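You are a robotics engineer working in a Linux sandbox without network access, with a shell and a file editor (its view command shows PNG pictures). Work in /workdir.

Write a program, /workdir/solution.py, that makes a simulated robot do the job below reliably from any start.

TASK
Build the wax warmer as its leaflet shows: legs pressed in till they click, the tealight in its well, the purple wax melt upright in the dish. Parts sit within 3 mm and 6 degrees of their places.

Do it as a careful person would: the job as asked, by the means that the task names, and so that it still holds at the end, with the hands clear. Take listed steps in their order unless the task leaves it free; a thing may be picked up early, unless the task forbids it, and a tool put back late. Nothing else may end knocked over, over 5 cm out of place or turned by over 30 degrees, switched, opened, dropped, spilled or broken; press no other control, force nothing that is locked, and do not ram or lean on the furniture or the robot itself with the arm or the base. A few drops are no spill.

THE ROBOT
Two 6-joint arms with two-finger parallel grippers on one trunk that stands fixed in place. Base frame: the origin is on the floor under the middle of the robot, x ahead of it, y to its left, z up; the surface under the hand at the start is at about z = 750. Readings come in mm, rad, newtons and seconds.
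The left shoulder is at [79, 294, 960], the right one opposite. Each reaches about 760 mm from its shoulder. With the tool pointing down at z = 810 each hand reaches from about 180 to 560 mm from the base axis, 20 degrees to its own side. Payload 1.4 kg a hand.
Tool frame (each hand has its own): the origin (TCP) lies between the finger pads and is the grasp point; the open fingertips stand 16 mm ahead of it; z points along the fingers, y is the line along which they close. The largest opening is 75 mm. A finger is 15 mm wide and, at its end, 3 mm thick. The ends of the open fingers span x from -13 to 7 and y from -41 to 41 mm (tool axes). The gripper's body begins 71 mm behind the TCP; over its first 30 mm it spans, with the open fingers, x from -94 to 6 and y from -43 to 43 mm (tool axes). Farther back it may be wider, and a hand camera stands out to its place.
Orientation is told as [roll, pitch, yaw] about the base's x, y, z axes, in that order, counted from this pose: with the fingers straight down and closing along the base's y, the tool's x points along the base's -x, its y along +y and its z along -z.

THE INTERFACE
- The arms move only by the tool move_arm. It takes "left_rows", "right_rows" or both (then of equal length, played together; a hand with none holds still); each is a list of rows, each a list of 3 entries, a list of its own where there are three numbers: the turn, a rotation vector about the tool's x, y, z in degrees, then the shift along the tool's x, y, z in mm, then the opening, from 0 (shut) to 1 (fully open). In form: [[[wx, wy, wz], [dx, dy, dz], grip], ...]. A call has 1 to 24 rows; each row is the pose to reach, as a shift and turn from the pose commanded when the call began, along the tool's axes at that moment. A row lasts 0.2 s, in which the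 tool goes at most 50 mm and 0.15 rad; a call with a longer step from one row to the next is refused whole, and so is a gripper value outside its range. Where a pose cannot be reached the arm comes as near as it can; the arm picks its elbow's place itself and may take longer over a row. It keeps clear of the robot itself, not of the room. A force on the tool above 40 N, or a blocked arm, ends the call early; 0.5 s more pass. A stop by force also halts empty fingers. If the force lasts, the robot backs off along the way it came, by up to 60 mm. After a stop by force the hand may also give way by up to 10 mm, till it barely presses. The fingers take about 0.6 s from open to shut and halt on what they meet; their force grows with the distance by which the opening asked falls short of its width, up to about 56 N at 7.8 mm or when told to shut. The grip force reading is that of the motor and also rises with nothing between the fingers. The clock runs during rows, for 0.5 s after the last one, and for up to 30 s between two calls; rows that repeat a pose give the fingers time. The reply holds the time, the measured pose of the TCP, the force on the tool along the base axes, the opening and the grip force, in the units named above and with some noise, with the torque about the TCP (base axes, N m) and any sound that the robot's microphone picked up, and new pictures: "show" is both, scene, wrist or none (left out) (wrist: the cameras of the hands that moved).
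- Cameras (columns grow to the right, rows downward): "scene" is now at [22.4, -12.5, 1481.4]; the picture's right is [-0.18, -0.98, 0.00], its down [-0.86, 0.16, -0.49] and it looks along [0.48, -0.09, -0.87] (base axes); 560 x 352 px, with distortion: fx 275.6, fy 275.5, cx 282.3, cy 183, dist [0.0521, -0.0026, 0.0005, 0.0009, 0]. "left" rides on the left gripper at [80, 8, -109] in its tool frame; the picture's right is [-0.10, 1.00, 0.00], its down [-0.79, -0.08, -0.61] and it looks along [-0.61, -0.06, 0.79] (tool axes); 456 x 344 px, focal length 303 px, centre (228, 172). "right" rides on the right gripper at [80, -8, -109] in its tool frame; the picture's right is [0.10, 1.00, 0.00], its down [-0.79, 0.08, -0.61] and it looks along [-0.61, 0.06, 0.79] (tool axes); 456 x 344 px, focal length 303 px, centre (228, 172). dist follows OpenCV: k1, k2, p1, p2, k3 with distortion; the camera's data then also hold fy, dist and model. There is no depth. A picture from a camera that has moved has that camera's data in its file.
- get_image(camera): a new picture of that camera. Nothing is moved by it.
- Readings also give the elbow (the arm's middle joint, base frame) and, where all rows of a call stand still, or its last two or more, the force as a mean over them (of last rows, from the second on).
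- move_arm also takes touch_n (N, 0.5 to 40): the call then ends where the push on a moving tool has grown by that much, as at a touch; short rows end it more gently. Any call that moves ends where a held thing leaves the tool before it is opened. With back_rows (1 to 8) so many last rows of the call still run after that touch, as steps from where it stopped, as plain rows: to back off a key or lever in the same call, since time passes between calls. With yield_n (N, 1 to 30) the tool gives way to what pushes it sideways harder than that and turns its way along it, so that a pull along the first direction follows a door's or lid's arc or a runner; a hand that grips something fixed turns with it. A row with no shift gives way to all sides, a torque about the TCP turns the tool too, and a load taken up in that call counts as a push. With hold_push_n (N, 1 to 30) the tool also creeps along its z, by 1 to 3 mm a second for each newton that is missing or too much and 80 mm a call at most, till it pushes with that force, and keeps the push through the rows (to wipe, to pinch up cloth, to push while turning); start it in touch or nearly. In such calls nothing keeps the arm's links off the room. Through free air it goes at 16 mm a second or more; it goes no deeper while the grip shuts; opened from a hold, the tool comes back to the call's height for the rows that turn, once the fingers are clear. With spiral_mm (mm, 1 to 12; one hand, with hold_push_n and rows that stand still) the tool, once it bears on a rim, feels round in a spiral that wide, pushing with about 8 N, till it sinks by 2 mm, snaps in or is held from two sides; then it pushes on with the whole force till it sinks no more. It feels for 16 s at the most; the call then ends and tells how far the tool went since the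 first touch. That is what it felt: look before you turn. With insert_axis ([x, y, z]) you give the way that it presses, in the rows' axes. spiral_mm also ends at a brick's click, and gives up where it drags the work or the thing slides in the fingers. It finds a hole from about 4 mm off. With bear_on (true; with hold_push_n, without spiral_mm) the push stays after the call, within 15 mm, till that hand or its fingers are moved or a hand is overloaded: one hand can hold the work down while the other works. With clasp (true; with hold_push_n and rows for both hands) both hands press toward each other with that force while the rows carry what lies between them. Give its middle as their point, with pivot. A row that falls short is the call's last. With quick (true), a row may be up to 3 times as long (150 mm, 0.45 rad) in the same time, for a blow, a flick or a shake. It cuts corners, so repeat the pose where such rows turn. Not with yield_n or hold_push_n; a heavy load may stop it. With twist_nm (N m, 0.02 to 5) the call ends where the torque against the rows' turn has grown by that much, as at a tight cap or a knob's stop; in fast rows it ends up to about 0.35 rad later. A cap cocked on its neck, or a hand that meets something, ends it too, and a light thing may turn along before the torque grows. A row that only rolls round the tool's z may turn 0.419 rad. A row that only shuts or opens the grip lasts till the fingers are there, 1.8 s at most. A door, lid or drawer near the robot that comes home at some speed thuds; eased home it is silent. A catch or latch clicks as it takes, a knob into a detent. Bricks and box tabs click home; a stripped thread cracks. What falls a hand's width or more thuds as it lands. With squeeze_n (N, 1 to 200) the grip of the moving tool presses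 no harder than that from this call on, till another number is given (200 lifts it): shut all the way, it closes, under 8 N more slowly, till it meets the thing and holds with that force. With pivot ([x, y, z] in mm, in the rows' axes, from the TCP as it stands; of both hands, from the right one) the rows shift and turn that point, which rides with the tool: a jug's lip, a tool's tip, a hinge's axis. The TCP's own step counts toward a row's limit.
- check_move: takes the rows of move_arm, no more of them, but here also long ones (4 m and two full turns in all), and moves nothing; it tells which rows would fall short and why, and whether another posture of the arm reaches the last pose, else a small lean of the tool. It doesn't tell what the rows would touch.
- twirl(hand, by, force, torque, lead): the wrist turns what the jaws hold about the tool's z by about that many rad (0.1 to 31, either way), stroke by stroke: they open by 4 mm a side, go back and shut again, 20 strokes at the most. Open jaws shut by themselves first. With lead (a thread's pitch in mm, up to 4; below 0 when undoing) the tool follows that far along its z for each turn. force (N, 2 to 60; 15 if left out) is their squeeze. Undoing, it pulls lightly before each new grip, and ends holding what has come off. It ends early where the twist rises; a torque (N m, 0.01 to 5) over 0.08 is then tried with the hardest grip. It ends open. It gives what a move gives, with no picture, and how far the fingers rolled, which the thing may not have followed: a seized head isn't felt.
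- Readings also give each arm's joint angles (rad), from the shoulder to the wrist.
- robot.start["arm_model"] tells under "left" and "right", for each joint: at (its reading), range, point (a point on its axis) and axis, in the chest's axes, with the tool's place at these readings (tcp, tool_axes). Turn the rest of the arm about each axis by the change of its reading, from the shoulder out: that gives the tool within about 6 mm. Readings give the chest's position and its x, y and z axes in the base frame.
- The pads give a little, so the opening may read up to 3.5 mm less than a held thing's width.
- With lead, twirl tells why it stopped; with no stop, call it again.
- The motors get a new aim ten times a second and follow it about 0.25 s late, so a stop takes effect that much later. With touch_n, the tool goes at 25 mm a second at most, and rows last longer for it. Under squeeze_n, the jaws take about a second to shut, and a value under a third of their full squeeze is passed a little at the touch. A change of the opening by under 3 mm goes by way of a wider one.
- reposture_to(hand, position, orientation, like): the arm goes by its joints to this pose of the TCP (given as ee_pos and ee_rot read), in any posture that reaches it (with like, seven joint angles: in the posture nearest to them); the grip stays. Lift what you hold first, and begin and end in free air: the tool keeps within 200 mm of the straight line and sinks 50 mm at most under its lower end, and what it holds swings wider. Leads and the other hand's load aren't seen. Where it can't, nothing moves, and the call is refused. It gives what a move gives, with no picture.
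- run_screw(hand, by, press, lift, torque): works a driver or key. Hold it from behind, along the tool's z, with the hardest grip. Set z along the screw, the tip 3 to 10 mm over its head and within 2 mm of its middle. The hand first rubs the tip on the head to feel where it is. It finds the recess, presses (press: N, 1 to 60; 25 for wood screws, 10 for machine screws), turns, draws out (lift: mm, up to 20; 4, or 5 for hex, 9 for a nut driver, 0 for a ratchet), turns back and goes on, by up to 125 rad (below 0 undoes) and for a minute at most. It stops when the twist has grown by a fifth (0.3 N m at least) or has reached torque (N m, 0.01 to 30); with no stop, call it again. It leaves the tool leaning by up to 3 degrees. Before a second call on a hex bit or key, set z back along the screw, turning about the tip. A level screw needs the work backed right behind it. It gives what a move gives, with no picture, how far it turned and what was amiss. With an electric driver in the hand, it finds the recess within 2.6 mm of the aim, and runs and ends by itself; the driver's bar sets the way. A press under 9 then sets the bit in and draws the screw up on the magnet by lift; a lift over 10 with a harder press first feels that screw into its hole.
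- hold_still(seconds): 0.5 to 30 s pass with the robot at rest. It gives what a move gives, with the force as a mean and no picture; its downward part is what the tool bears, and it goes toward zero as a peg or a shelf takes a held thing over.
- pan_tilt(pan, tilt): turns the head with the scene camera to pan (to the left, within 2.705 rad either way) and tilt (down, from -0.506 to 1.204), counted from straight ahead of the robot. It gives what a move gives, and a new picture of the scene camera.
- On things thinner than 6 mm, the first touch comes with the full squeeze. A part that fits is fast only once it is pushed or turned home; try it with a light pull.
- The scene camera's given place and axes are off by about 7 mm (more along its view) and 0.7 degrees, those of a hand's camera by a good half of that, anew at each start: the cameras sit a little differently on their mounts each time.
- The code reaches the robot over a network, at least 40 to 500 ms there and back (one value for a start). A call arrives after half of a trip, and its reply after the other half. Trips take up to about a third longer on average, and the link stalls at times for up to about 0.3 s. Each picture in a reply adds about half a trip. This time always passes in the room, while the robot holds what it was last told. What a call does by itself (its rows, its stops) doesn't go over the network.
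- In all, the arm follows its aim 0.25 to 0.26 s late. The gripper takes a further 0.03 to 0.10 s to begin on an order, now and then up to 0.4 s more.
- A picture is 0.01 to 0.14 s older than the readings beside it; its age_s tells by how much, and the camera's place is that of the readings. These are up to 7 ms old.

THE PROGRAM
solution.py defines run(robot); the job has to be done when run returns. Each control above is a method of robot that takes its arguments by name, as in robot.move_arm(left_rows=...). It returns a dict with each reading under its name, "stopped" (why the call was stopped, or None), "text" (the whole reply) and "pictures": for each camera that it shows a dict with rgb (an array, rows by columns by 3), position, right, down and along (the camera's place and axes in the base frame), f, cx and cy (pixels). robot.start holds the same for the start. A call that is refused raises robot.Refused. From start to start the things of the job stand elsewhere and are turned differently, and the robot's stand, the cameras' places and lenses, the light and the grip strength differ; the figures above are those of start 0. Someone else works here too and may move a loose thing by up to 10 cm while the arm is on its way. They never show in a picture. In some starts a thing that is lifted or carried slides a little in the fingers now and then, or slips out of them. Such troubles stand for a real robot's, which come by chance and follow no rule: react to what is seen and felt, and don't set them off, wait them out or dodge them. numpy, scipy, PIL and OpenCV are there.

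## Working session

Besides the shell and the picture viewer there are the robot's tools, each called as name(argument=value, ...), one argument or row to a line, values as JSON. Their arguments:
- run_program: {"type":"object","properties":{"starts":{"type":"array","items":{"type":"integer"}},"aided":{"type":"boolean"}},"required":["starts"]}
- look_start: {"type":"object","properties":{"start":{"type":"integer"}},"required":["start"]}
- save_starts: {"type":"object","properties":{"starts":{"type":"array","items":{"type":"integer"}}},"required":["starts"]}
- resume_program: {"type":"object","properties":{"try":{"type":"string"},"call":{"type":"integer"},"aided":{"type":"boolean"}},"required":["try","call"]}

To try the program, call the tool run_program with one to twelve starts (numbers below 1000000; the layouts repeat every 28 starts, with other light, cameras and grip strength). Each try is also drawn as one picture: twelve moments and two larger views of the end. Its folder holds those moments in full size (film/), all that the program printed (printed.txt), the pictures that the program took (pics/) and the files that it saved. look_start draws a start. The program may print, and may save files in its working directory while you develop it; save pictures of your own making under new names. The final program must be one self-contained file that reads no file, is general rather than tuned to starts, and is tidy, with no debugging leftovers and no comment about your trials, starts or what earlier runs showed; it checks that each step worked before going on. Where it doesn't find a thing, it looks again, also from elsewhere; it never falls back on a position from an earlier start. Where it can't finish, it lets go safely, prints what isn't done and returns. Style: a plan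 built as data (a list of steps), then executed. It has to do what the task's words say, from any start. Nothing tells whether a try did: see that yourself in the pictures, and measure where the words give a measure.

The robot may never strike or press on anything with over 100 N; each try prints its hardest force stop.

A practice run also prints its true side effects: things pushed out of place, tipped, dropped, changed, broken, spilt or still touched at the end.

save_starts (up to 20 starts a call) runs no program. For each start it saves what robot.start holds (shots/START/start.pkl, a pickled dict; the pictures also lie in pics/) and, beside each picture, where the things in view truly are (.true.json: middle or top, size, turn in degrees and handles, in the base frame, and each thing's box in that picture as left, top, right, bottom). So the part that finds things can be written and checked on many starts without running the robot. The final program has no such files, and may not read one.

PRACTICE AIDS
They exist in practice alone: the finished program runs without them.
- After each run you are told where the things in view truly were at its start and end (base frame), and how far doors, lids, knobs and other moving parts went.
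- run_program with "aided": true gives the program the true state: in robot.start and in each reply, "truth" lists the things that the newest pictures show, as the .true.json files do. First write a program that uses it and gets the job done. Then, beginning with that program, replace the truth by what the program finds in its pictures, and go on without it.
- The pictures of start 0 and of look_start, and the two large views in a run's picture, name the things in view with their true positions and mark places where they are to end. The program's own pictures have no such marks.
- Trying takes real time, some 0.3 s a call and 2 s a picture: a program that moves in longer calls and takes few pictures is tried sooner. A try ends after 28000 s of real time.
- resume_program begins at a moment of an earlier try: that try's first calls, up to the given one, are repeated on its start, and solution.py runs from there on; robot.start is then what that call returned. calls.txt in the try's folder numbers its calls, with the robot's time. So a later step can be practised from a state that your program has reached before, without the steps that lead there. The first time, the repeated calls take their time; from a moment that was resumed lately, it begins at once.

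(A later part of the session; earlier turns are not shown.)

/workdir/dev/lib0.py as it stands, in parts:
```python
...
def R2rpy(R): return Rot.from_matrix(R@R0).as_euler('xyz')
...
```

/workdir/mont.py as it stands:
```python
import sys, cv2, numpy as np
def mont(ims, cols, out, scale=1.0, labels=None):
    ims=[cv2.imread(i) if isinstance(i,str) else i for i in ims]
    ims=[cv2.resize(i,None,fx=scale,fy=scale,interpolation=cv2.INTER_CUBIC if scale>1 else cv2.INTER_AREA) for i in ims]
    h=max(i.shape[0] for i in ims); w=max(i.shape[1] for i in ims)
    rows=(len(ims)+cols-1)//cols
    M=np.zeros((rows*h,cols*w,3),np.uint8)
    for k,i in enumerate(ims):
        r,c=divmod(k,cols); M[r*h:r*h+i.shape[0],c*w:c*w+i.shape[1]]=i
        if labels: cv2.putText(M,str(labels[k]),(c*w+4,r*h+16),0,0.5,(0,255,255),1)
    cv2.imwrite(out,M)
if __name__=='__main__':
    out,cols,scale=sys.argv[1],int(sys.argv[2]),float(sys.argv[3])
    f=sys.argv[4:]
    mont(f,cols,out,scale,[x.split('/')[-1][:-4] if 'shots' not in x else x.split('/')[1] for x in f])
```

run_program(
  starts=[0],
  aided=true,
)

```text
start 0: the program ran to its end; ended at 44 s after 20 calls; force stops 0; side effects: none; picture: runs/004_start0/film.png
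truly, at the start (base frame, mm): warmer base middle [543.0, 8.0, 761.0], turned -145.0 degrees; beeswax tealight middle [374.0, -13.0, 758.0], turned 112.0 degrees; dish ring middle [370.0, 161.0, 768.0], turned -54.0 degrees; warmer dish middle [356.0, -364.0, 763.0], turned -20.0 degrees; wax melt middle [328.0, -123.0, 762.0], turned -17.0 degrees; warmer leg middle [520.0, 250.0, 810.0], turned 82.0 degrees; warmer leg middle [514.0, 201.0, 810.0], turned 82.0 degrees; warmer leg middle [507.0, 151.0, 810.0], turned 82.0 degrees; ring rest middle [370.0, 161.0, 757.0], turned -74.0 degrees; leg block middle [514.0, 201.0, 761.0], turned -98.0 degrees; wax warmer leaflet middle [523.0, -305.0, 883.0], turned -90.0 degrees
truly, at the end (base frame, mm): warmer base middle [543.0, 8.0, 761.0], turned -145.0 degrees; beeswax tealight middle [374.0, -13.0, 758.0], turned 112.0 degrees; dish ring middle [370.0, 161.0, 768.0], turned -54.0 degrees; wax melt middle [328.0, -123.0, 762.0], turned -17.0 degrees; warmer leg middle [520.0, 250.0, 810.0], turned 82.0 degrees; warmer leg middle [514.0, 201.0, 810.0], turned 82.0 degrees; warmer leg middle [507.0, 151.0, 810.0], turned 82.0 degrees; ring rest middle [370.0, 161.0, 757.0], turned -74.0 degrees; wax warmer leaflet middle [523.0, -305.0, 883.0], turned -90.0 degrees; leg block middle [514.0, 201.0, 761.0], turned -98.0 degrees
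, 999.8] [ -0.2 -35.8  -0.2] F [0.0, -0.5, 0.1] w 75.3 0.1 None 9.9
right cmd [ 150. -560. 1000.] [  0.   0. -60.] -> [154.2, -534.8, 1013.0] [ -3.3   2.  -59.6] F [0.9, -0.3, -0.2] w 75.3 0.1 None 13.2
left cmd [ 150.  560. 1000.] [ 0.  0. 60.] -> [149.7, 560.0, 1000.0] [ 0.1 -0.5 60.1] F [0.8, -0.4, 0.0] w 74.9 0.0 None 16.5
time_s: 17.9
left_ee_pos: [149.7, 560.0, 1000.0]
left_ee_rot: [0.002, -0.009, 1.049]
left_force: [0.3, -0.2, -0.1]
left_moment: [-0.02, 0.0, 0.03]
left_gripper_width: 74.9
left_finger_force: 0.0
left_joint angles: [-1.213, 0.171, 0.0, 1.56, 1.401, 1.571, -0.164]
left_elbow: [86.2, 359.0, 1220.5]
right_ee_pos: [154.2, -534.9, 1013.1]
right_ee_rot: [-0.057, 0.035, -1.04]
right_force: [-0.3, 0.3, -0.8]
right_moment: [0.0, 0.0, 0.02]
right_gripper_width: 75.3
right_finger_force: 0.1
right_joint angles: [-1.134, 0.126, 0.0, 1.567, 1.478, 1.632, -0.094]
right_elbow: [84.8, -349.1, 1222.1]
chest position: [-0.0, 0.0, 960.0]
chest axes: [[1.0, 0.0, 0.0], [0.0, 1.0, 0.0], [0.0, 0.0, 1.0]]
head pan, tilt: [-0.499, 0.85]
left cmd [480. 200. 900.] [0. 0. 0.] -> [479.5, 199.4, 901.5] [-0.3 -0.3 -0.1] F [1.4, 0.0, 0.5] w 74.9 0.1 None 21.6
left cmd [370. 161. 830.] [0. 0. 0.] -> [370.1, 161.3, 828.7] [-0.2  0.2 -0.4] F [0.6, -0.2, 1.0] w 74.9 0.1 None 23.5
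left cmd [370. 161. 900.] [0. 0. 0.] -> [369.7, 161.5, 896.8] [-0.2  0.2 -0.4] F [-0.7, -0.1, -0.4] w 74.9 0.0 None 25.1
left cmd [400. 200. 830.] [  0. -30.   0.] -> [400.5, 198.6, 828.3] [ -0.1 -29.7  -0.1] F [1.0, 0.2, 0.3] w 74.9 0.1 None 27.1
left cmd [400. 200. 930.] [0. 0. 0.] -> [399.6, 199.8, 930.3] [ 0.3 -0.2  0.1] F [-0.8, 1.1, 0.1] w 74.9 0.0 None 29.3
left cmd [543.   8. 930.] [0. 0. 0.] -> [458.6, 120.5, 932.2] [ 0.2 -0.3 -0.1] F [-3.2, 1.3, -1.9] w 74.9 0.1 None 30.6
left cmd [543.   8. 820.] [0. 0. 0.] -> [461.6, 119.1, 823.0] [ 0.1 -0.5 -0.1] F [1.3, 0.2, 0.6] w 74.9 0.1 None 32.2
left cmd [374. -13. 810.] [0. 0. 0.] -> [291.1, 98.7, 808.0] [ 0.3  0.1 -0.1] F [-1.1, 0.0, 0.2] w 74.9 0.0 None 34.4
left cmd [374. 100. 950.] [0. 0. 0.] -> [289.5, 211.3, 946.5] [0.4 0.2 0.2] F [-0.8, -1.1, 0.0] w 74.9 0.1 None 36.5
right cmd [ 356. -364.  950.] [0. 0. 0.] -> [354.2, -340.3, 948.8] [-0.2  4.1 -0.3] F [-0.4, 0.7, 0.6] w 75.3 0.0 None 39.4
right cmd [ 356. -364.  820.] [0. 0. 0.] -> [347.5, -340.3, 820.9] [-0.2  4.  -0.2] F [0.8, -0.5, 0.3] w 75.3 0.0 None 41.2
right cmd [ 328. -123.  820.] [0. 0. 0.] -> [319.3, -100.0, 820.4] [-0.1  3.7  0.1] F [-0.8, -0.6, -1.2] w 75.3 0.1 None 43.8
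```

```bash
cd /workdir; ls runs/004_start0 runs/004_start0/*/; cat runs/004_start0/printed.txt | head -40; cat runs/004_start0/calls.txt | cut -c1-200; python3 -c "
import pickle
for l in pickle.load(open('runs/004_start0/log.pkl','rb')):
    t=[x for x in l['r']['text'].split('\n') if not x.startswith(('left_','right_','chest','head','time'))]
    print(t, [k for k in l['r'] if not k.startswith(('left_','right_'))])
" | cut -c1-600
```

```text
runs/004_start0:
calls.txt
film
film.png
log.pkl
pics
printed.txt
solution.py

runs/004_start0/film/:
00_0s.png
01_6s.png
02_13s.png
03_13s.png
04_16s.png
05_18s.png
06_24s.png
07_29s.png
08_35s.png
09_35s.png
10_41s.png
11_44s.png

runs/004_start0/pics/:
000_left.json
000_left.png
000_right.json
000_right.png
000_scene.json
000_scene.png
001_right.json
001_right.png
002_right.json
002_right.png
003_right.json
003_right.png
005_right.json
005_right.png
006_right.json
006_right.png
009_scene.json
009_scene.png
010_scene.json
010_scene.png
011_left.json
011_left.png
012_left.json
012_left.png
015_left.json
015_left.png
019_left.json
019_left.png
020_left.json
020_left.png
024_right.json
024_right.png
026_right.json
026_right.png
['Refused', 'start']
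right cmd [ 280. -300.  930.] [  0. -40.   0.] -> [278.9, -275.6, 935.1] [  0.1 -35.8  -0.3] F [0.2, 0.3, 0.1] w 75.3 0.0 None 1.8
time_s: 1.8
left_ee_pos: [344.1, 195.3, 971.4]
left_ee_rot: [0.009, 0.002, 0.0]
left_force: [0.9, 0.0, -0.3]
left_moment: [0.02, -0.01, -0.02]
left_gripper_width: 74.9
left_finger_force: 0.0
left_joint angles: [0.312, 0.281, 0.0, 1.538, 1.326, 1.58, 0.312]
left_elbow: [150.8, 270.2, 1211.6]
right_ee_pos: [278.9, -275.6, 935.1]
right_ee_rot: [0.002, -0.625, -0.005]
right_force: [0.2, 0.3, 0.1]
right_moment: [0.0, 0.0, -0.01]
right_gripper_width: 75.3
right_finger_force: 0.0
right_joint angles: [0.154, -0.628, 0.0, 2.51, 0.642, 1.662, 0.129]
right_elbow: [-76.8, -322.1, 1173.1]
right hand out of reach, approached as far as the arm can: row 6 (row 6: the arm would meet the robot's body; short by 24.0 mm and 0.07 rad)
right joints allow a turn about the tool's z of: [2.094, 0.0]
chest position: [-0.0, 0.0, 960.0]
chest axes: [[1.0, 0.0, 0.0], [0.0, 1.0, 0.0], [0.0, 0.0, 1.0]]
head pan, tilt: [-0.182, 1.063]
right cmd [ 350. -220.  930.] [  0. -40.   0.] -> [345.8, -196.7, 927.4] [  0.  -35.5   0. ] F [-0.6, -1.0, -0.5] w 75.3 0.1 None 3.5
right cmd [ 350. -400.  930.] [  0. -40.   0.] -> [347.5, -375.8, 928.1] [ -0.2 -35.8  -0.2] F [0.0, -0.1, -0.8] w 75.3 0.0 None 5.7
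right cmd [ 340. -220. 1000.] [  0. -40.   0.] -> [342.1, -197.0, 999.0] [  0.1 -35.7   0. ] F [-0.3, -0.2, -1.4] w 75.3 0.0 None 7.8
right cmd [ 340. -400. 1000.] [  0. -40.   0.] -> [343.6, -376.1, 999.8] [ -0.2 -35.8  -0.2] F [0.0, -0.5, 0.1] w 75.3 0.1 None 9.9
right cmd [ 150. -560. 1000.] [  0.   0. -60.] -> [154.2, -534.8, 1013.0] [ -3.3   2.  -59.6] F [0.9, -0.3, -0.2] w 75.3 0.1 None 13.2
left cmd [ 150.  560. 1000.] [ 0.  0. 60.] -> [149.7, 560.0, 1000.0] [ 0.1 -0.5 60.1] F [0.8, -0.4, 0.0] w 74.9 0.0 None 16.5
time_s: 17.9
left_ee_pos: [149.7, 560.0, 1000.0]
left_ee_rot: [0.002, -0.009, 1.049]
left_force: [0.3, -0.2, -0.1]
left_moment: [-0.02, 0.0, 0.03]
left_gripper_width: 74.9
left_finger_force: 0.0
left_joint angles: [-1.213, 0.171, 0.0, 1.56, 1.401, 1.571, -0.164]
left_elbow: [86.2, 359.0, 1220.5]
right_ee_pos: [154.2, -534.9, 1013.1]
1 1.8 s move_arm
2 3.5 s move_arm
3 5.7 s move_arm
4 7.8 s move_arm
5 9.9 s move_arm
6 13.2 s move_arm
7 16.5 s move_arm
8 17.9 s pan_tilt
9 21.6 s move_arm
10 23.5 s move_arm
11 25.1 s move_arm
12 27.1 s move_arm
13 29.3 s move_arm
14 30.6 s move_arm
15 32.2 s move_arm
16 34.4 s move_arm
17 36.5 s move_arm
18 39.4 s move_arm
19 41.2 s move_arm
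20 43.8 s move_arm
["right hand out of reach, approached as far as the arm can: row 6 (row 6: the arm would meet the robot's body; short by 24.0 mm and 0.07 rad)", "right joints allow a turn about the tool's z of: [2.094, 0.0]"] ['stopped', 'text', 'time_s', 'right hand out of reach, approached as far as the arm can', "right joints allow a turn about the tool's z of", 'chest position', 'chest axes', 'head pan, tilt', 'truth', 'pictures']
["right joints allow a turn about the tool's z of: [1.745, -2.618]"] ['stopped', 'text', 'time_s', "right joints allow a turn about the tool's z of", 'chest position', 'chest axes', 'head pan, tilt', 'truth', 'pictures']
["right joints allow a turn about the tool's z of: [2.443, -1.745]"] ['stopped', 'text', 'time_s', "right joints allow a turn about the tool's z of", 'chest position', 'chest axes', 'head pan, tilt', 'truth', 'pictures']
["right joints allow a turn about the tool's z of: [1.745, -2.618]"] ['stopped', 'text', 'time_s', "right joints allow a turn about the tool's z of", 'chest position', 'chest axes', 'head pan, tilt', 'truth', 'pictures']
["right joints allow a turn about the tool's z of: [2.443, -1.745]"] ['stopped', 'text', 'time_s', "right joints allow a turn about the tool's z of", 'chest position', 'chest axes', 'head pan, tilt', 'truth', 'pictures']
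["right joints allow a turn about the tool's z of: [2.269, -2.094]"] ['stopped', 'text', 'time_s', "right joints allow a turn about the tool's z of", 'chest position', 'chest axes', 'head pan, tilt', 'truth', 'pictures']
["left joints allow a turn about the tool's z of: [1.92, -2.269]"] ['stopped', 'text', 'time_s', "left joints allow a turn about the tool's z of", 'chest position', 'chest axes', 'head pan, tilt', 'truth', 'pictures']
["left joints allow a turn about the tool's z of: [2.269, -1.92]"] ['stopped', 'text', 'time_s', "left joints allow a turn about the tool's z of", 'chest position', 'chest axes', 'head pan, tilt', 'truth', 'pictures']
["left joints allow a turn about the tool's z of: [2.443, -1.745]"] ['stopped', 'text', 'time_s', "left joints allow a turn about the tool's z of", 'chest position', 'chest axes', 'head pan, tilt', 'truth', 'pictures']
["left joints allow a turn about the tool's z of: [2.443, -1.745]"] ['stopped', 'text', 'time_s', "left joints allow a turn about the tool's z of", 'chest position', 'chest axes', 'head pan, tilt', 'truth', 'pictures']
["left joints allow a turn about the tool's z of: [2.443, -1.745]"] ['stopped', 'text', 'time_s', "left joints allow a turn about the tool's z of", 'chest position', 'chest axes', 'head pan, tilt', 'truth', 'pictures']
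["left joints allow a turn about the tool's z of: [2.443, -1.745]"] ['stopped', 'text', 'time_s', "left joints allow a turn about the tool's z of", 'chest position', 'chest axes', 'head pan, tilt', 'truth', 'pictures']
['left hand out of reach, approached as far as the arm can: row 3 (row 3: joint 4 at its end (1 is at the shoulder); short by 19.0 mm and 0.0 rad)', "left joints allow a turn about the tool's z of: [0.175, -1.571]"] ['stopped', 'text', 'time_s', 'left hand out of reach, approached as far as the arm can', "left joints allow a turn about the tool's z of", 'chest position', 'chest axes', 'head pan, tilt', 'truth', 'pictures']
["left joints allow a turn about the tool's z of: [2.443, -1.571]"] ['stopped', 'text', 'time_s', "left joints allow a turn about the tool's z of", 'chest position', 'chest axes', 'head pan, tilt', 'truth', 'pictures']
["left joints allow a turn about the tool's z of: [2.793, -1.396]"] ['stopped', 'text', 'time_s', "left joints allow a turn about the tool's z of", 'chest position', 'chest axes', 'head pan, tilt', 'truth', 'pictures']
["left joints allow a turn about the tool's z of: [2.443, -1.745]"] ['stopped', 'text', 'time_s', "left joints allow a turn about the tool's z of", 'chest position', 'chest axes', 'head pan, tilt', 'truth', 'pictures']
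["right joints allow a turn about the tool's z of: [2.269, -1.92]"] ['stopped', 'text', 'time_s', "right joints allow a turn about the tool's z of", 'chest position', 'chest axes', 'head pan, tilt', 'truth', 'pictures']
["right joints allow a turn about the tool's z of: [2.269, -1.92]"] ['stopped', 'text', 'time_s', "right joints allow a turn about the tool's z of", 'chest position', 'chest axes', 'head pan, tilt', 'truth', 'pictures']
["right joints allow a turn about the tool's z of: [1.396, -2.793]"] ['stopped', 'text', 'time_s', "right joints allow a turn about the tool's z of", 'chest position', 'chest axes', 'head pan, tilt', 'truth', 'pictures']
```

View /workdir/runs/004_start0/film.png

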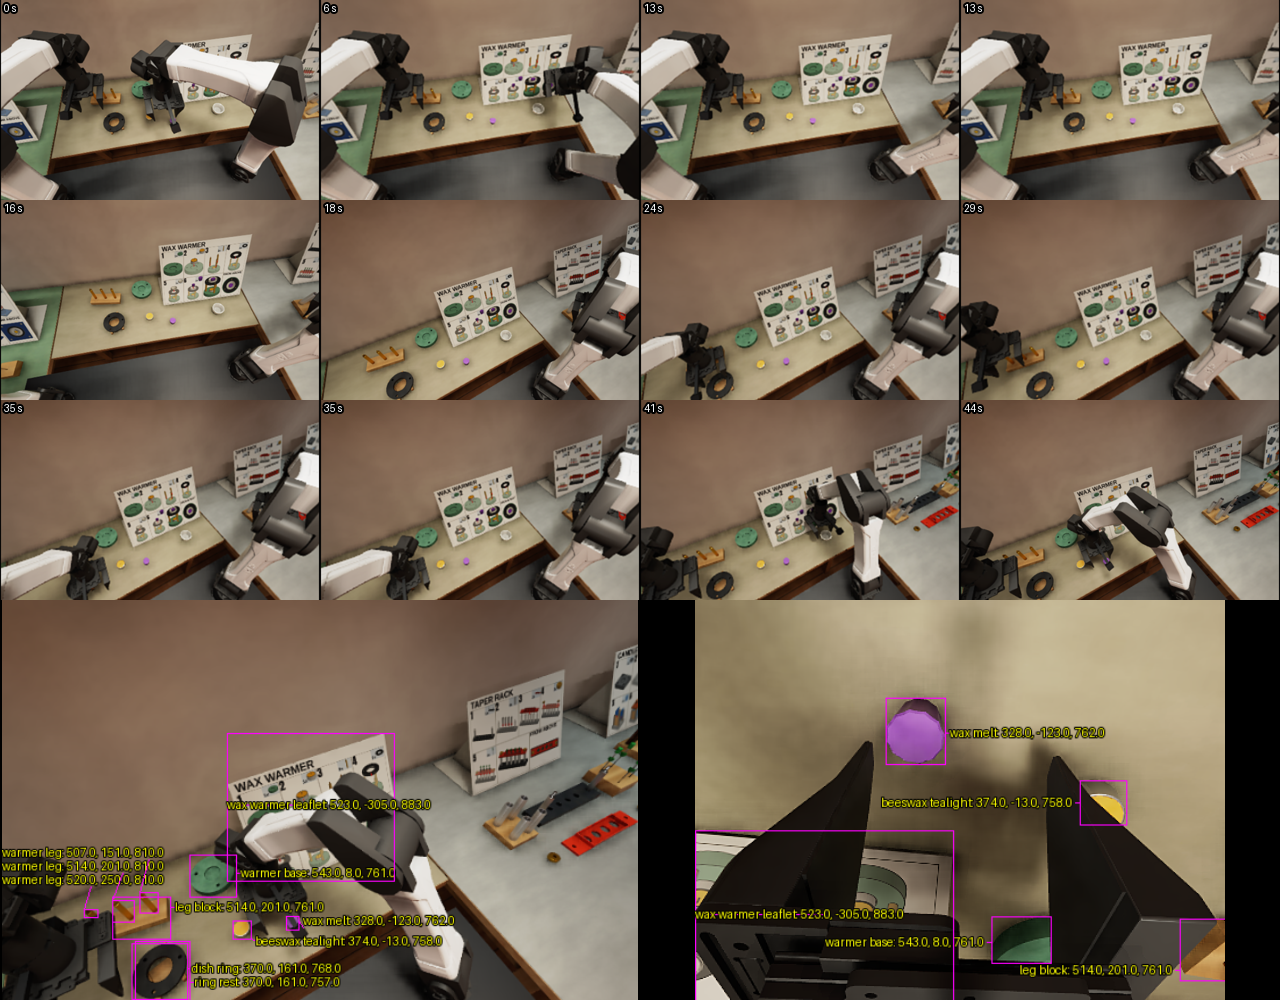

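```bash
cd /workdir; python3 - <<'E'
import cv2
from mont import mont
d='runs/004_start0/pics/'
mont([cv2.rotate(cv2.imread(d+f),cv2.ROTATE_180) for f in ['002_right.png','003_right.png','005_right.png','006_right.png']],2,'v/a.png',2)
mont([cv2.imread(d+f) for f in ['011_left.png','012_left.png','015_left.png','019_left.png','020_left.png','024_right.png']],3,'v/b.png',1.4)
im=cv2.imread(d+'009_scene.png'); cv2.imwrite('v/c.png',cv2.resize(im[50:240,130:460],None,fx=4,fy=4,interpolation=cv2.INTER_CUBIC))
E
```

```text
(no output)
```

View /workdir/v/a.png

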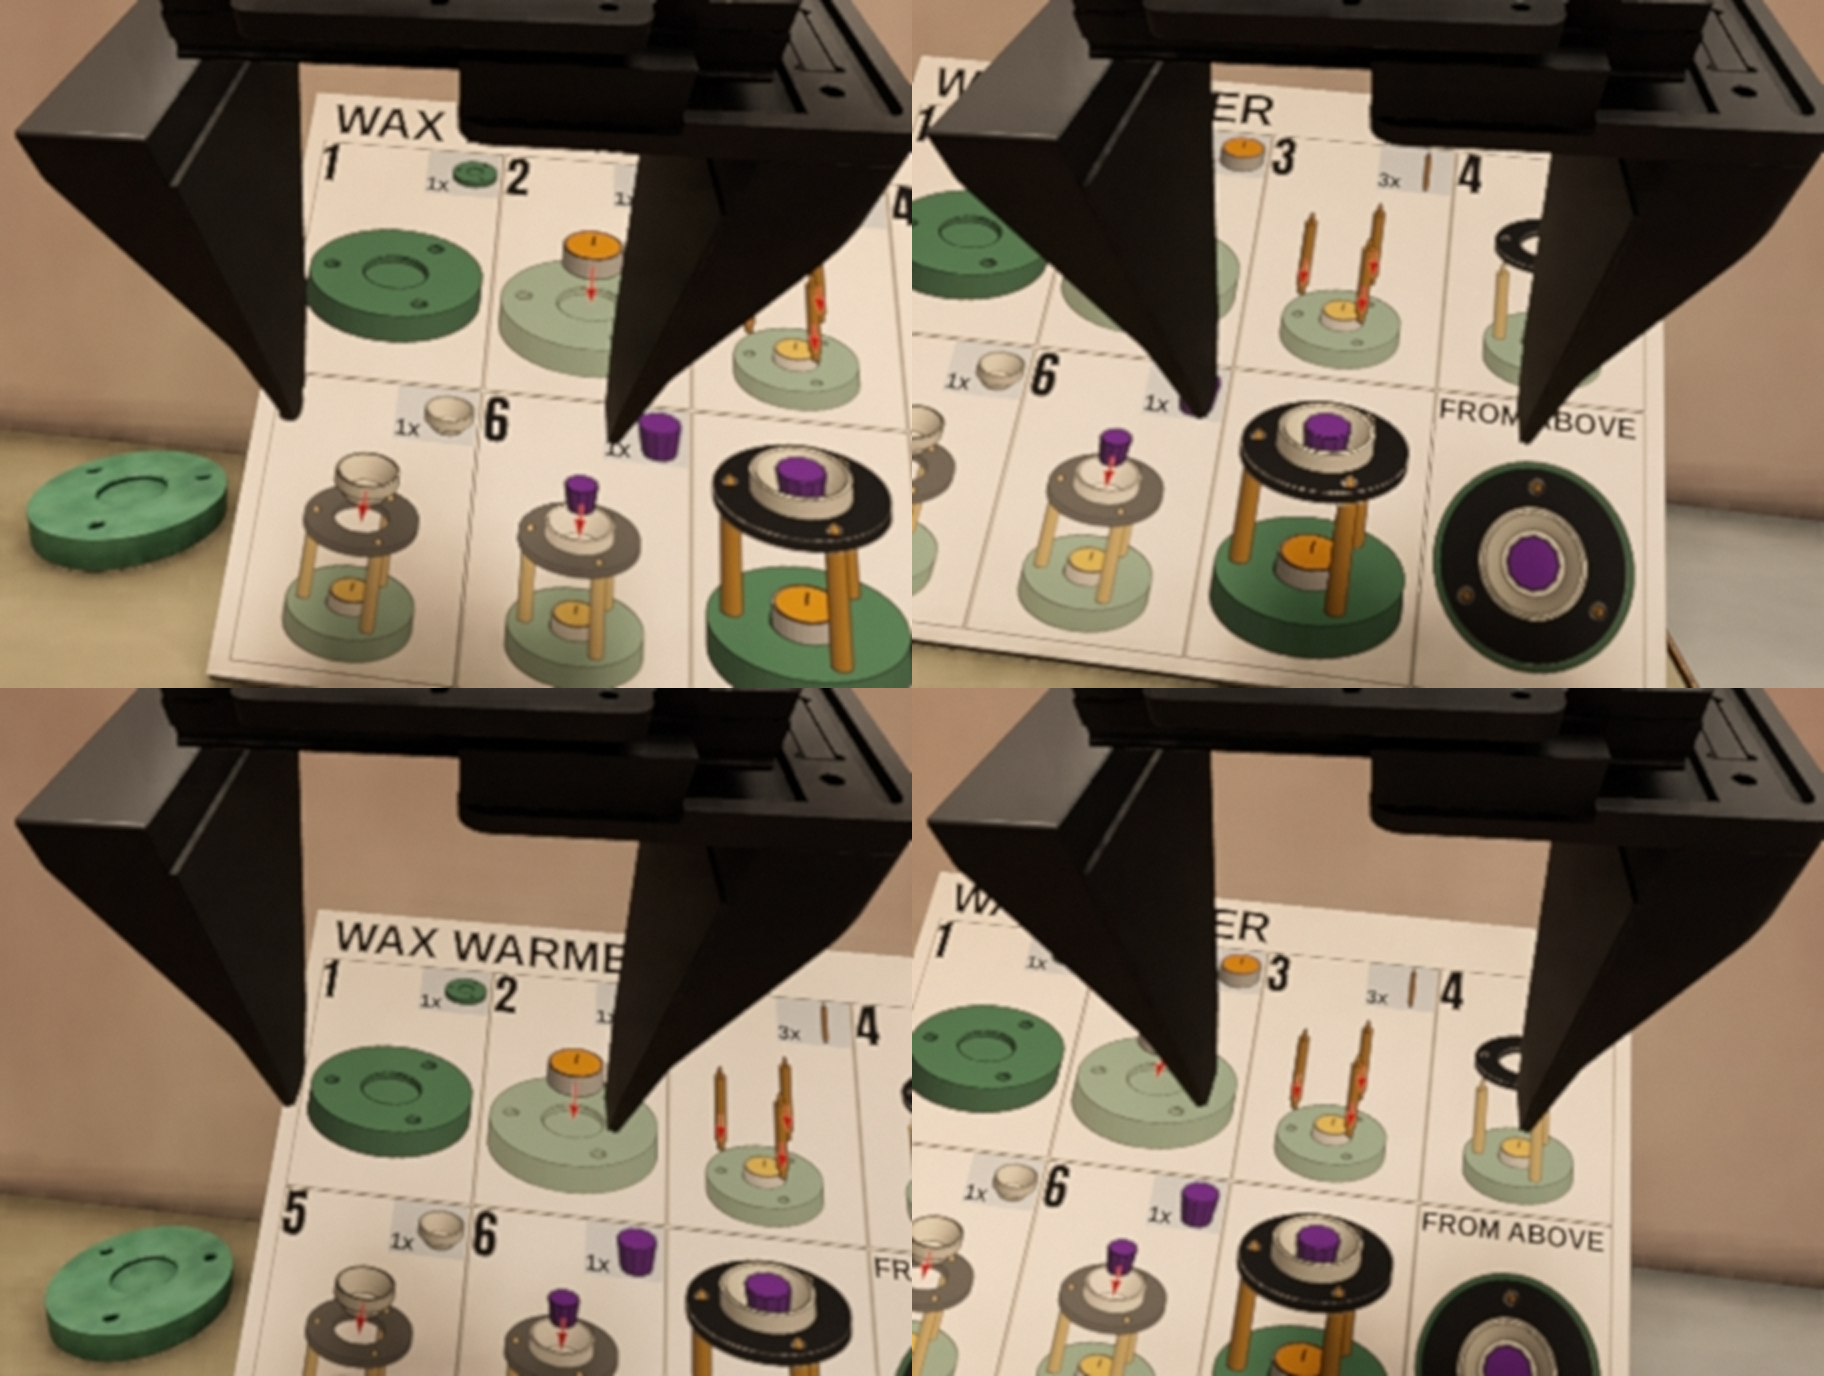

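View /workdir/v/b.png

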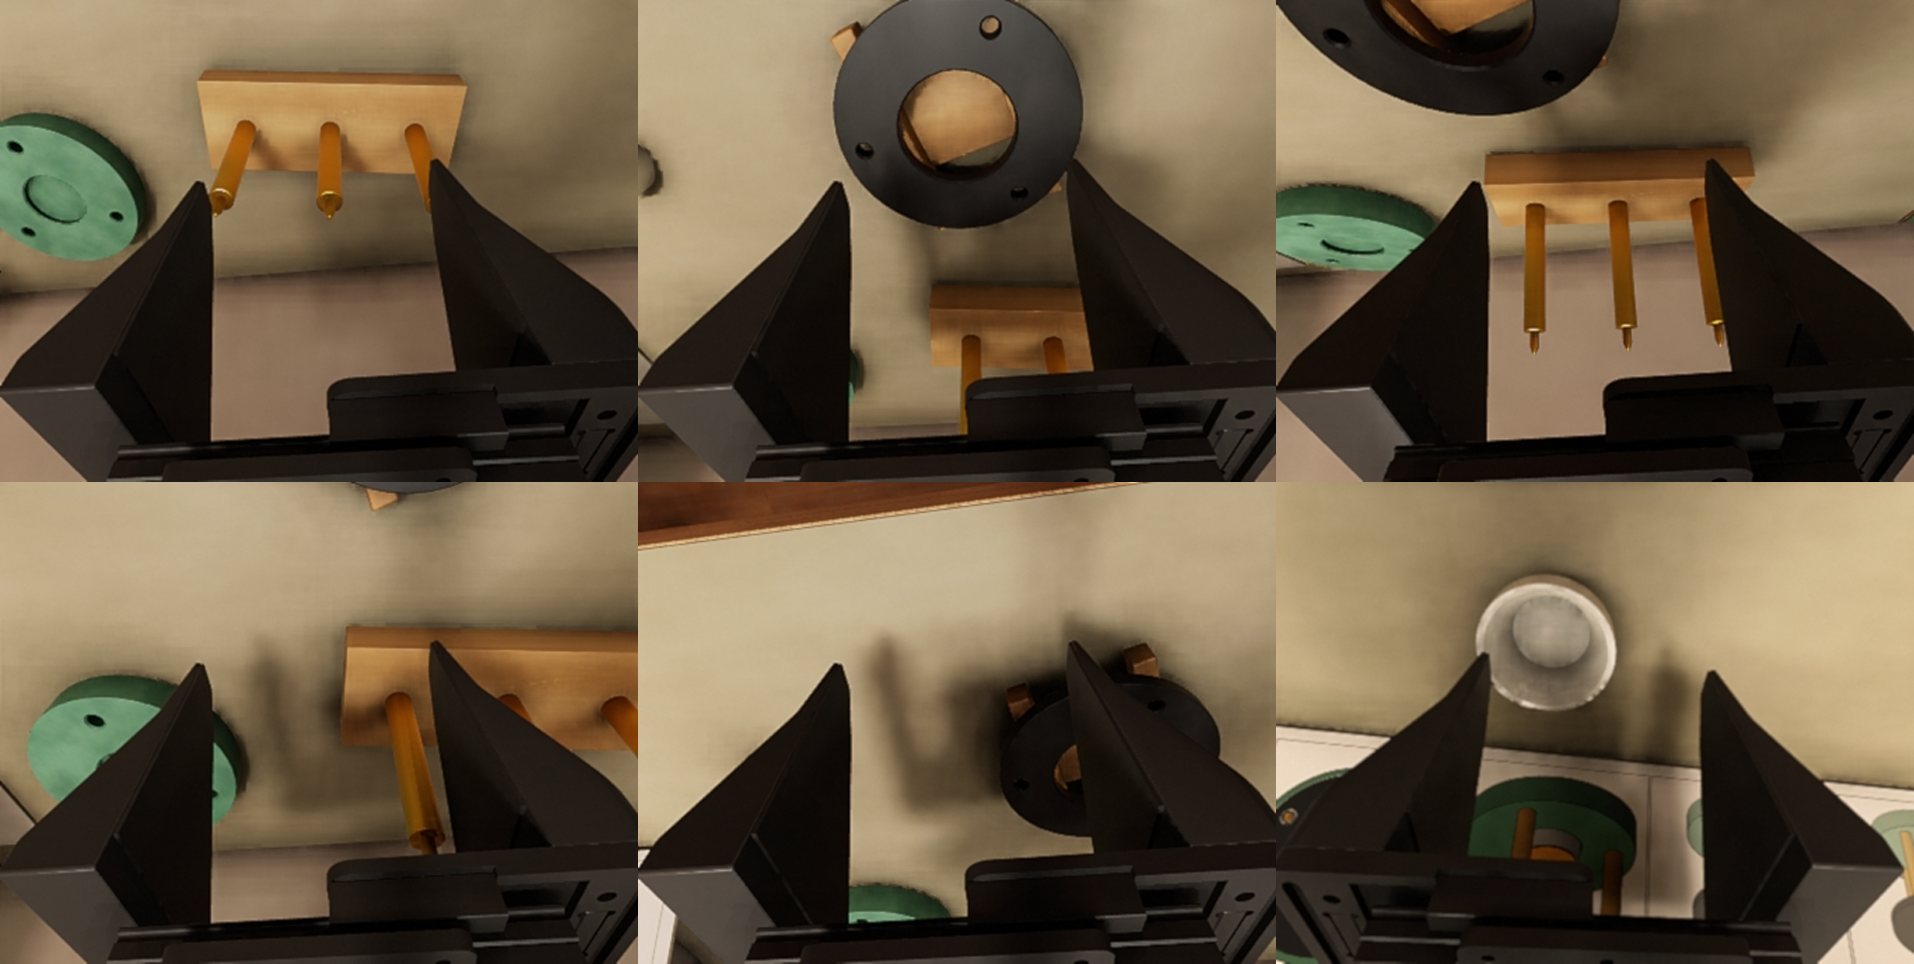

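View /workdir/v/c.png

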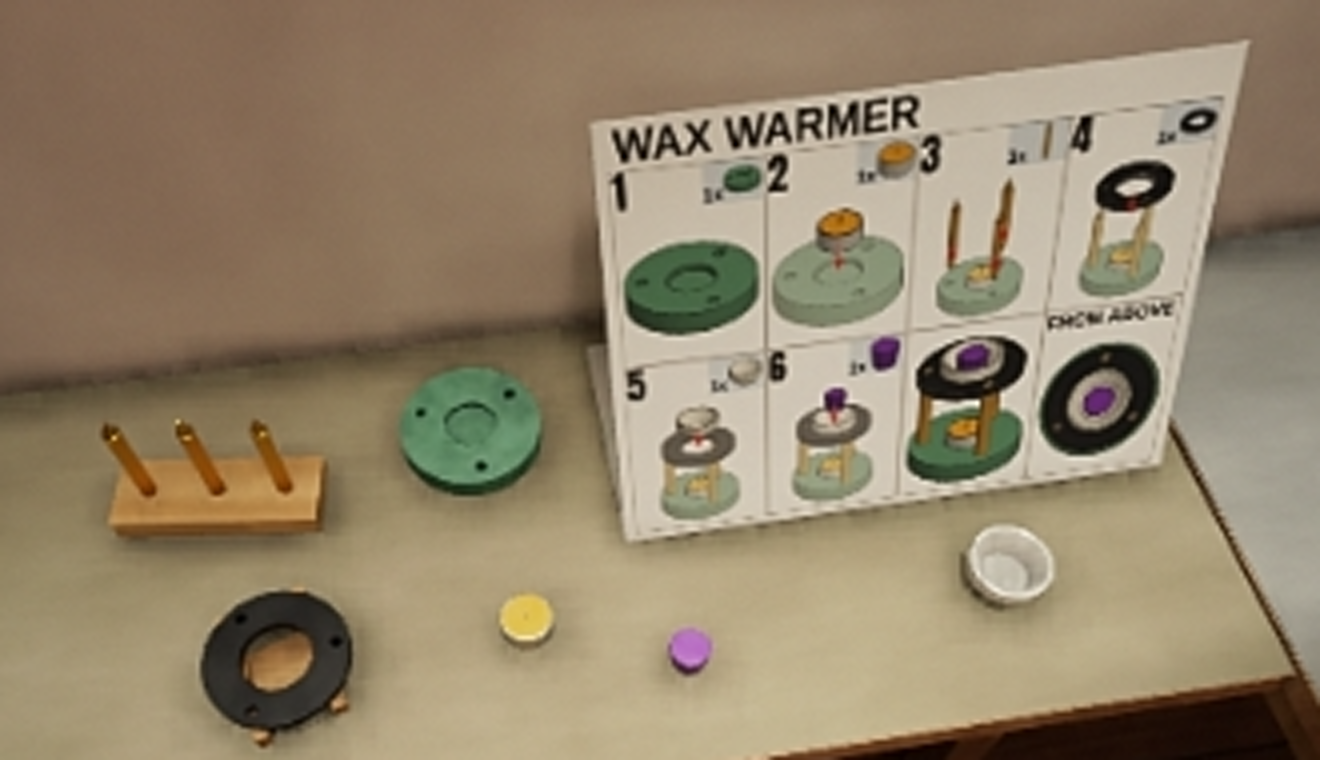

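```bash
cd /workdir; cat > dev/k0.py <<'E'
import numpy as np, pickle
from scipy.spatial.transform import Rotation as Rot
exec(open('dev/lib0.py').read())
np.set_printoptions(suppress=True,precision=3,linewidth=200)
def fk(m,q):
    R=np.eye(3); t=np.zeros(3)
    for j in range(7):
        a=np.array(m['axis'][j]); 
        if not a.any(): continue
        a=a/np.linalg.norm(a); p=np.array(m['point'][j]); r=Rot.from_rotvec(a*(q[j]-m['at'][j])).as_matrix()
        t=t+R@(p-r@p); R=R@r
    return R@np.array(m['tcp'])+t+[0,0,960], R@np.array(m['tool_axes']).T
st=pickle.load(open('shots/0/start.pkl','rb'))
for l in pickle.load(open('runs/004_start0/log.pkl','rb')):
    s=l['side']; r=l['r']; p,R=fk(st['arm_model'][s],r[s+'_joint angles'])
    print(s,r[s+'_joint angles'],p-r[s+'_ee_pos'],R2rpy(R)-r[s+'_ee_rot'])
# zero-config model for each start
for k in [0,1,2,3,9]:
  st=pickle.load(open(f'shots/{k}/start.pkl','rb'))
  for s in ['left','right']:
    m=st['arm_model'][s]; q=[0,0,0,np.pi/2,np.pi/2,np.pi/2,0]
    R=np.eye(3); t=np.zeros(3); out=[]
    for j in range(7):
        a=np.array(m['axis'][j]); 
        if not a.any(): continue
        a=a/np.linalg.norm(a); p=np.array(m['point'][j]); r=Rot.from_rotvec(a*(q[j]-m['at'][j])).as_matrix()
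        out.append((R@p+t).round(1).tolist()+(R@a).round(3).tolist())
        t=t+R@(p-r@p); R=R@r
    print(k,s,out,(R@np.array(m['tcp'])+t).round(1),(R@np.array(m['tool_axes']).T).round(3).tolist())
print(l['r']['pictures']['right'].keys(), l['r']['pictures']['right']['position'], l['r']['truth'])
E
python3 dev/k0.py
```

```text
right [0.154, -0.628, 0.0, 2.51, 0.642, 1.662, 0.129] [-0.189 -0.047 -0.383] [-0.001  0.002  0.   ]
right [0.431, -0.213, 0.0, 2.295, 0.485, 1.817, 0.36] [-0.322 -0.057  0.066] [-0.     0.    -0.002]
right [-0.319, -0.258, 0.0, 2.332, 0.468, 1.391, -0.258] [-0.393  0.66  -0.255] [ 0.002  0.002 -0.002]
right [0.435, -0.265, 0.0, 2.049, 0.78, 1.817, 0.361] [-0.245 -0.062 -0.173] [ 0.     0.001 -0.   ]
right [-0.328, -0.305, 0.0, 2.079, 0.768, 1.386, -0.267] [-0.188 -0.12  -0.426] [0.001 0.001 0.   ]
right [-1.133, 0.126, 0.0, 1.567, 1.478, 1.632, -0.094] [ 0.027 -0.184  0.26 ] [-0.001  0.     0.001]
left [-1.213, 0.171, 0.0, 1.56, 1.401, 1.571, -0.164] [-0.041  0.355 -0.453] [-0. -0.  0.]
left [0.213, 0.867, 0.0, 0.901, 1.37, 1.567, 0.211] [-0.157 -0.181 -0.287] [0.001 0.002 0.   ]
left [0.372, 0.548, 0.0, 1.744, 0.852, 1.566, 0.365] [ 0.176 -0.071 -0.249] [-0.001 -0.     0.   ]
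left [0.372, 0.452, 0.0, 1.6, 1.089, 1.566, 0.365] [ 0.415 -0.209  0.176] [-0.002 -0.003  0.   ]
left [0.33, 0.232, 0.0, 2.251, 0.162, 1.73, 0.288] [ 0.313 -0.515  0.278] [ 0.    -0.001  0.001]
left [0.258, 0.492, 0.0, 1.405, 1.243, 1.578, 0.26] [0.017 0.118 0.219] [0.002 0.001 0.   ]
left [0.387, 0.922, 0.0, 0.675, 1.541, 1.576, 0.386] [0.167 0.026 0.309] [ 0.001 -0.     0.001]
left [0.387, 0.934, 0.0, 1.089, 1.11, 1.576, 0.386] [0.122 0.222 0.12 ] [-0.    -0.001  0.001]
left [0.634, 0.463, 0.0, 1.974, 0.709, 1.574, 0.632] [ 0.176 -0.325  0.125] [ 0. -0.  0.]
left [0.316, 0.073, 0.0, 1.883, 1.19, 1.576, 0.319] [ 0.322 -0.044  0.1  ] [-0.001 -0.001 -0.001]
right [-0.115, 0.335, 0.0, 1.573, 1.307, 1.583, -0.11] [-0.397 -0.53  -0.283] [-0.     0.003  0.   ]
right [-0.117, 0.469, 0.0, 1.922, 0.82, 1.583, -0.112] [-0.348 -0.434 -0.246] [-0.     0.    -0.002]
right [0.567, 0.553, 0.0, 1.787, 0.857, 1.538, 0.565] [ 0.106 -0.41  -0.062] [-0.     0.    -0.001]
0 left [[60.0, 300.0, -40.9, 0.0, 0.0, -1.0], [80.0, 300.0, 0.0, 0.0, 1.0, 0.0], [80.0, 300.0, 264.0, 0.0, 1.0, -0.0], [325.0, 299.9, 324.0, 0.0, 1.0, -0.0], [364.5, 300.0, 250.0, 1.0, -0.0, 0.0], [325.0, 300.0, 214.7, 0.0, -0.0, 1.0]] [281.  300.   83.7] [[-1.0, -0.0, -0.0], [-0.0, 1.0, 0.0], [0.0, 0.0, -1.0]]
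0 right [[60.0, -300.0, -40.9, 0.0, 0.0, 1.0], [80.0, -300.0, 0.0, 0.0, 1.0, 0.0], [80.0, -300.0, 264.0, 0.0, 1.0, -0.0], [325.0, -300.0, 324.0, 0.0, 1.0, -0.0], [364.5, -300.0, 250.0, -1.0, 0.0, 0.0], [325.0, -300.0, 214.7, -0.0, -0.0, -1.0]] [ 281.  -300.    83.7] [[-1.0, 0.0, -0.0], [0.0, 1.0, -0.0], [0.0, -0.0, -1.0]]
1 left [[60.0, 300.0, -40.9, 0.0, 0.0, -1.0], [80.0, 300.0, 0.0, -0.0, 1.0, 0.0], [80.0, 300.0, 264.0, -0.0, 1.0, -0.0], [325.0, 300.0, 324.0, -0.0, 1.0, -0.0], [364.5, 300.0, 250.0, 1.0, -0.0, 0.0], [325.0, 300.0, 214.7, -0.0, -0.0, 1.0]] [281.1 300.   83.7] [[-1.0, -0.0, 0.0], [0.0, 1.0, 0.0], [-0.0, 0.0, -1.0]]
1 right [[60.0, -300.0, -40.9, 0.0, 0.0, 1.0], [80.0, -300.0, 0.0, -0.0, 1.0, 0.0], [80.0, -300.0, 264.0, -0.0, 1.0, -0.0], [325.0, -299.9, 324.0, -0.0, 1.0, -0.0], [364.5, -300.0, 250.0, -1.0, -0.0, -0.0], [325.0, -300.0, 214.7, -0.0, 0.0, -1.0]] [ 281.  -300.    83.7] [[-1.0, -0.0, -0.0], [-0.0, 1.0, 0.0], [0.0, 0.0, -1.0]]
2 left [[60.0, 300.0, -40.9, 0.0, 0.0, -1.0], [80.1, 300.0, 0.0, -0.0, 1.0, 0.0], [80.1, 300.0, 264.0, -0.0, 1.0, 0.0], [325.0, 300.0, 324.0, -0.0, 1.0, -0.0], [364.5, 300.0, 250.0, 1.0, 0.0, -0.0], [325.0, 300.0, 214.7, 0.0, 0.0, 1.0]] [281.  300.   83.6] [[-1.0, -0.0, -0.0], [-0.0, 1.0, -0.0], [0.0, -0.0, -1.0]]
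2 right [[60.0, -300.0, -40.9, 0.0, 0.0, 1.0], [80.0, -300.0, -0.0, 0.0, 1.0, 0.0], [80.0, -300.0, 264.0, 0.0, 1.0, 0.0], [325.0, -300.0, 324.0, 0.0, 1.0, 0.0], [364.5, -300.0, 250.0, -1.0, 0.0, 0.0], [325.0, -300.0, 214.7, -0.0, 0.0, -1.0]] [ 281.  -300.    83.7] [[-1.0, 0.0, -0.0], [0.0, 1.0, 0.0], [0.0, 0.0, -1.0]]
3 left [[60.0, 300.0, -40.9, 0.0, 0.0, -1.0], [80.0, 299.9, 0.0, -0.0, 1.0, 0.0], [80.1, 300.0, 264.0, -0.0, 1.0, -0.0], [325.0, 300.0, 324.0, -0.0, 1.0, -0.0], [364.5, 300.0, 250.0, 1.0, 0.0, -0.0], [325.0, 300.1, 214.7, 0.0, 0.0, 1.0]] [281.1 300.1  83.6] [[-1.0, -0.0, -0.0], [-0.0, 1.0, -0.0], [0.0, 0.0, -1.0]]
3 right [[60.0, -300.0, -40.9, 0.0, 0.0, 1.0], [80.0, -299.9, 0.0, -0.0, 1.0, 0.0], [80.0, -300.0, 264.0, -0.0, 1.0, -0.0], [325.0, -300.0, 324.0, -0.0, 1.0, -0.0], [364.5, -300.0, 250.0, -1.0, -0.0, -0.0], [325.0, -300.0, 214.7, 0.0, -0.0, -1.0]] [ 281.  -300.    83.7] [[-1.0, 0.0, 0.0], [0.0, 1.0, -0.0], [-0.0, -0.0, -1.0]]
9 left [[60.0, 300.0, -40.9, 0.0, 0.0, -1.0], [80.0, 300.0, 0.0, 0.0, 1.0, 0.0], [80.0, 300.0, 264.0, 0.0, 1.0, 0.0], [325.0, 300.0, 324.0, 0.0, 1.0, 0.0], [364.5, 299.9, 250.1, 1.0, -0.0, 0.0], [325.0, 300.0, 214.7, -0.0, 0.0, 1.0]] [281.  300.   83.8] [[-1.0, 0.0, 0.0], [0.0, 1.0, -0.0], [-0.0, -0.0, -1.0]]
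9 right [[60.0, -300.0, -40.9, 0.0, 0.0, 1.0], [80.0, -300.0, 0.0, 0.0, 1.0, 0.0], [80.0, -300.0, 264.0, 0.0, 1.0, 0.0], [325.0, -299.9, 324.0, 0.0, 1.0, -0.0], [364.5, -300.0, 250.0, -1.0, 0.0, 0.0], [325.0, -300.0, 214.7, -0.0, 0.0, -1.0]] [ 280.9 -300.    83.7] [[-1.0, -0.0, -0.0], [-0.0, 1.0, 0.0], [0.0, 0.0, -1.0]]
dict_keys(['position', 'right', 'down', 'along', 'f', 'cx', 'cy', 'age_s', 'rgb']) [ 246.5 -108.   934.7] [{'name': 'warmer base', 'centre': [543.0, 8.0, 761.0], 'size': [110.0, 110.0, 22.0], 'yaw': -145.0, 'tilt': 0, 'foot_top_z': [750.0, 772.0]}, {'name': 'beeswax tealight', 'centre': [374.0, -13.0, 758.0], 'size': [38.0, 38.0, 16.0], 'yaw': 112.0, 'tilt': 0, 'foot_top_z': [750.0, 766.0]}, {'name': 'dish ring', 'centre': [370.0, 161.0, 768.0], 'size': [102.0, 102.0, 8.0], 'yaw': -54.0, 'tilt': 0, 'foot_top_z': [764.0, 772.0]}, {'name': 'warmer dish', 'centre': [356.0, -364.0, 763.0], 'size': [58.0, 58.0, 26.0], 'yaw': -20.0, 'tilt': 0, 'foot_top_z': [750.0, 776.0]}, {'name': 'wax melt', 'centre': [328.0, -123.0, 762.0], 'size': [30.0, 30.0, 24.0], 'yaw': -17.0, 'tilt': 0, 'foot_top_z': [750.0, 774.0]}, {'name': 'warmer leg', 'centre': [520.0, 250.0, 810.0], 'size': [12.0, 12.0, 98.0], 'yaw': 82.0, 'tilt': 0, 'foot_top_z': [761.0, 859.0]}, {'name': 'warmer leg', 'centre': [514.0, 201.0, 810.0], 'size': [12.0, 12.0, 98.0], 'yaw': 82.0, 'tilt': 0, 'foot_top_z': [761.0, 859.0]}, {'name': 'warmer leg', 'centre': [507.0, 151.0, 810.0], 'size': [12.0, 12.0, 98.0], 'yaw': 82.0, 'tilt': 0, 'foot_top_z': [761.0, 859.0]}, {'name': 'ring rest', 'centre': [370.0, 161.0, 757.0], 'size': [64.0, 100.0, 14.0], 'yaw': -74.0, 'tilt': 0, 'foot_top_z': [750.0, 764.0]}, {'name': 'wax warmer leaflet', 'centre': [523.0, -305.0, 883.0], 'size': [420.0, 193.0, 265.0], 'yaw': -90.0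, 'tilt': 0, 'foot_top_z': [750.0, 1015.0]}, {'name': 'leg block', 'centre': [514.0, 201.0, 761.0], 'size': [150.0, 56.0, 22.0], 'yaw': -98.0, 'tilt': 0, 'foot_top_z': [750.0, 772.0]}]
```

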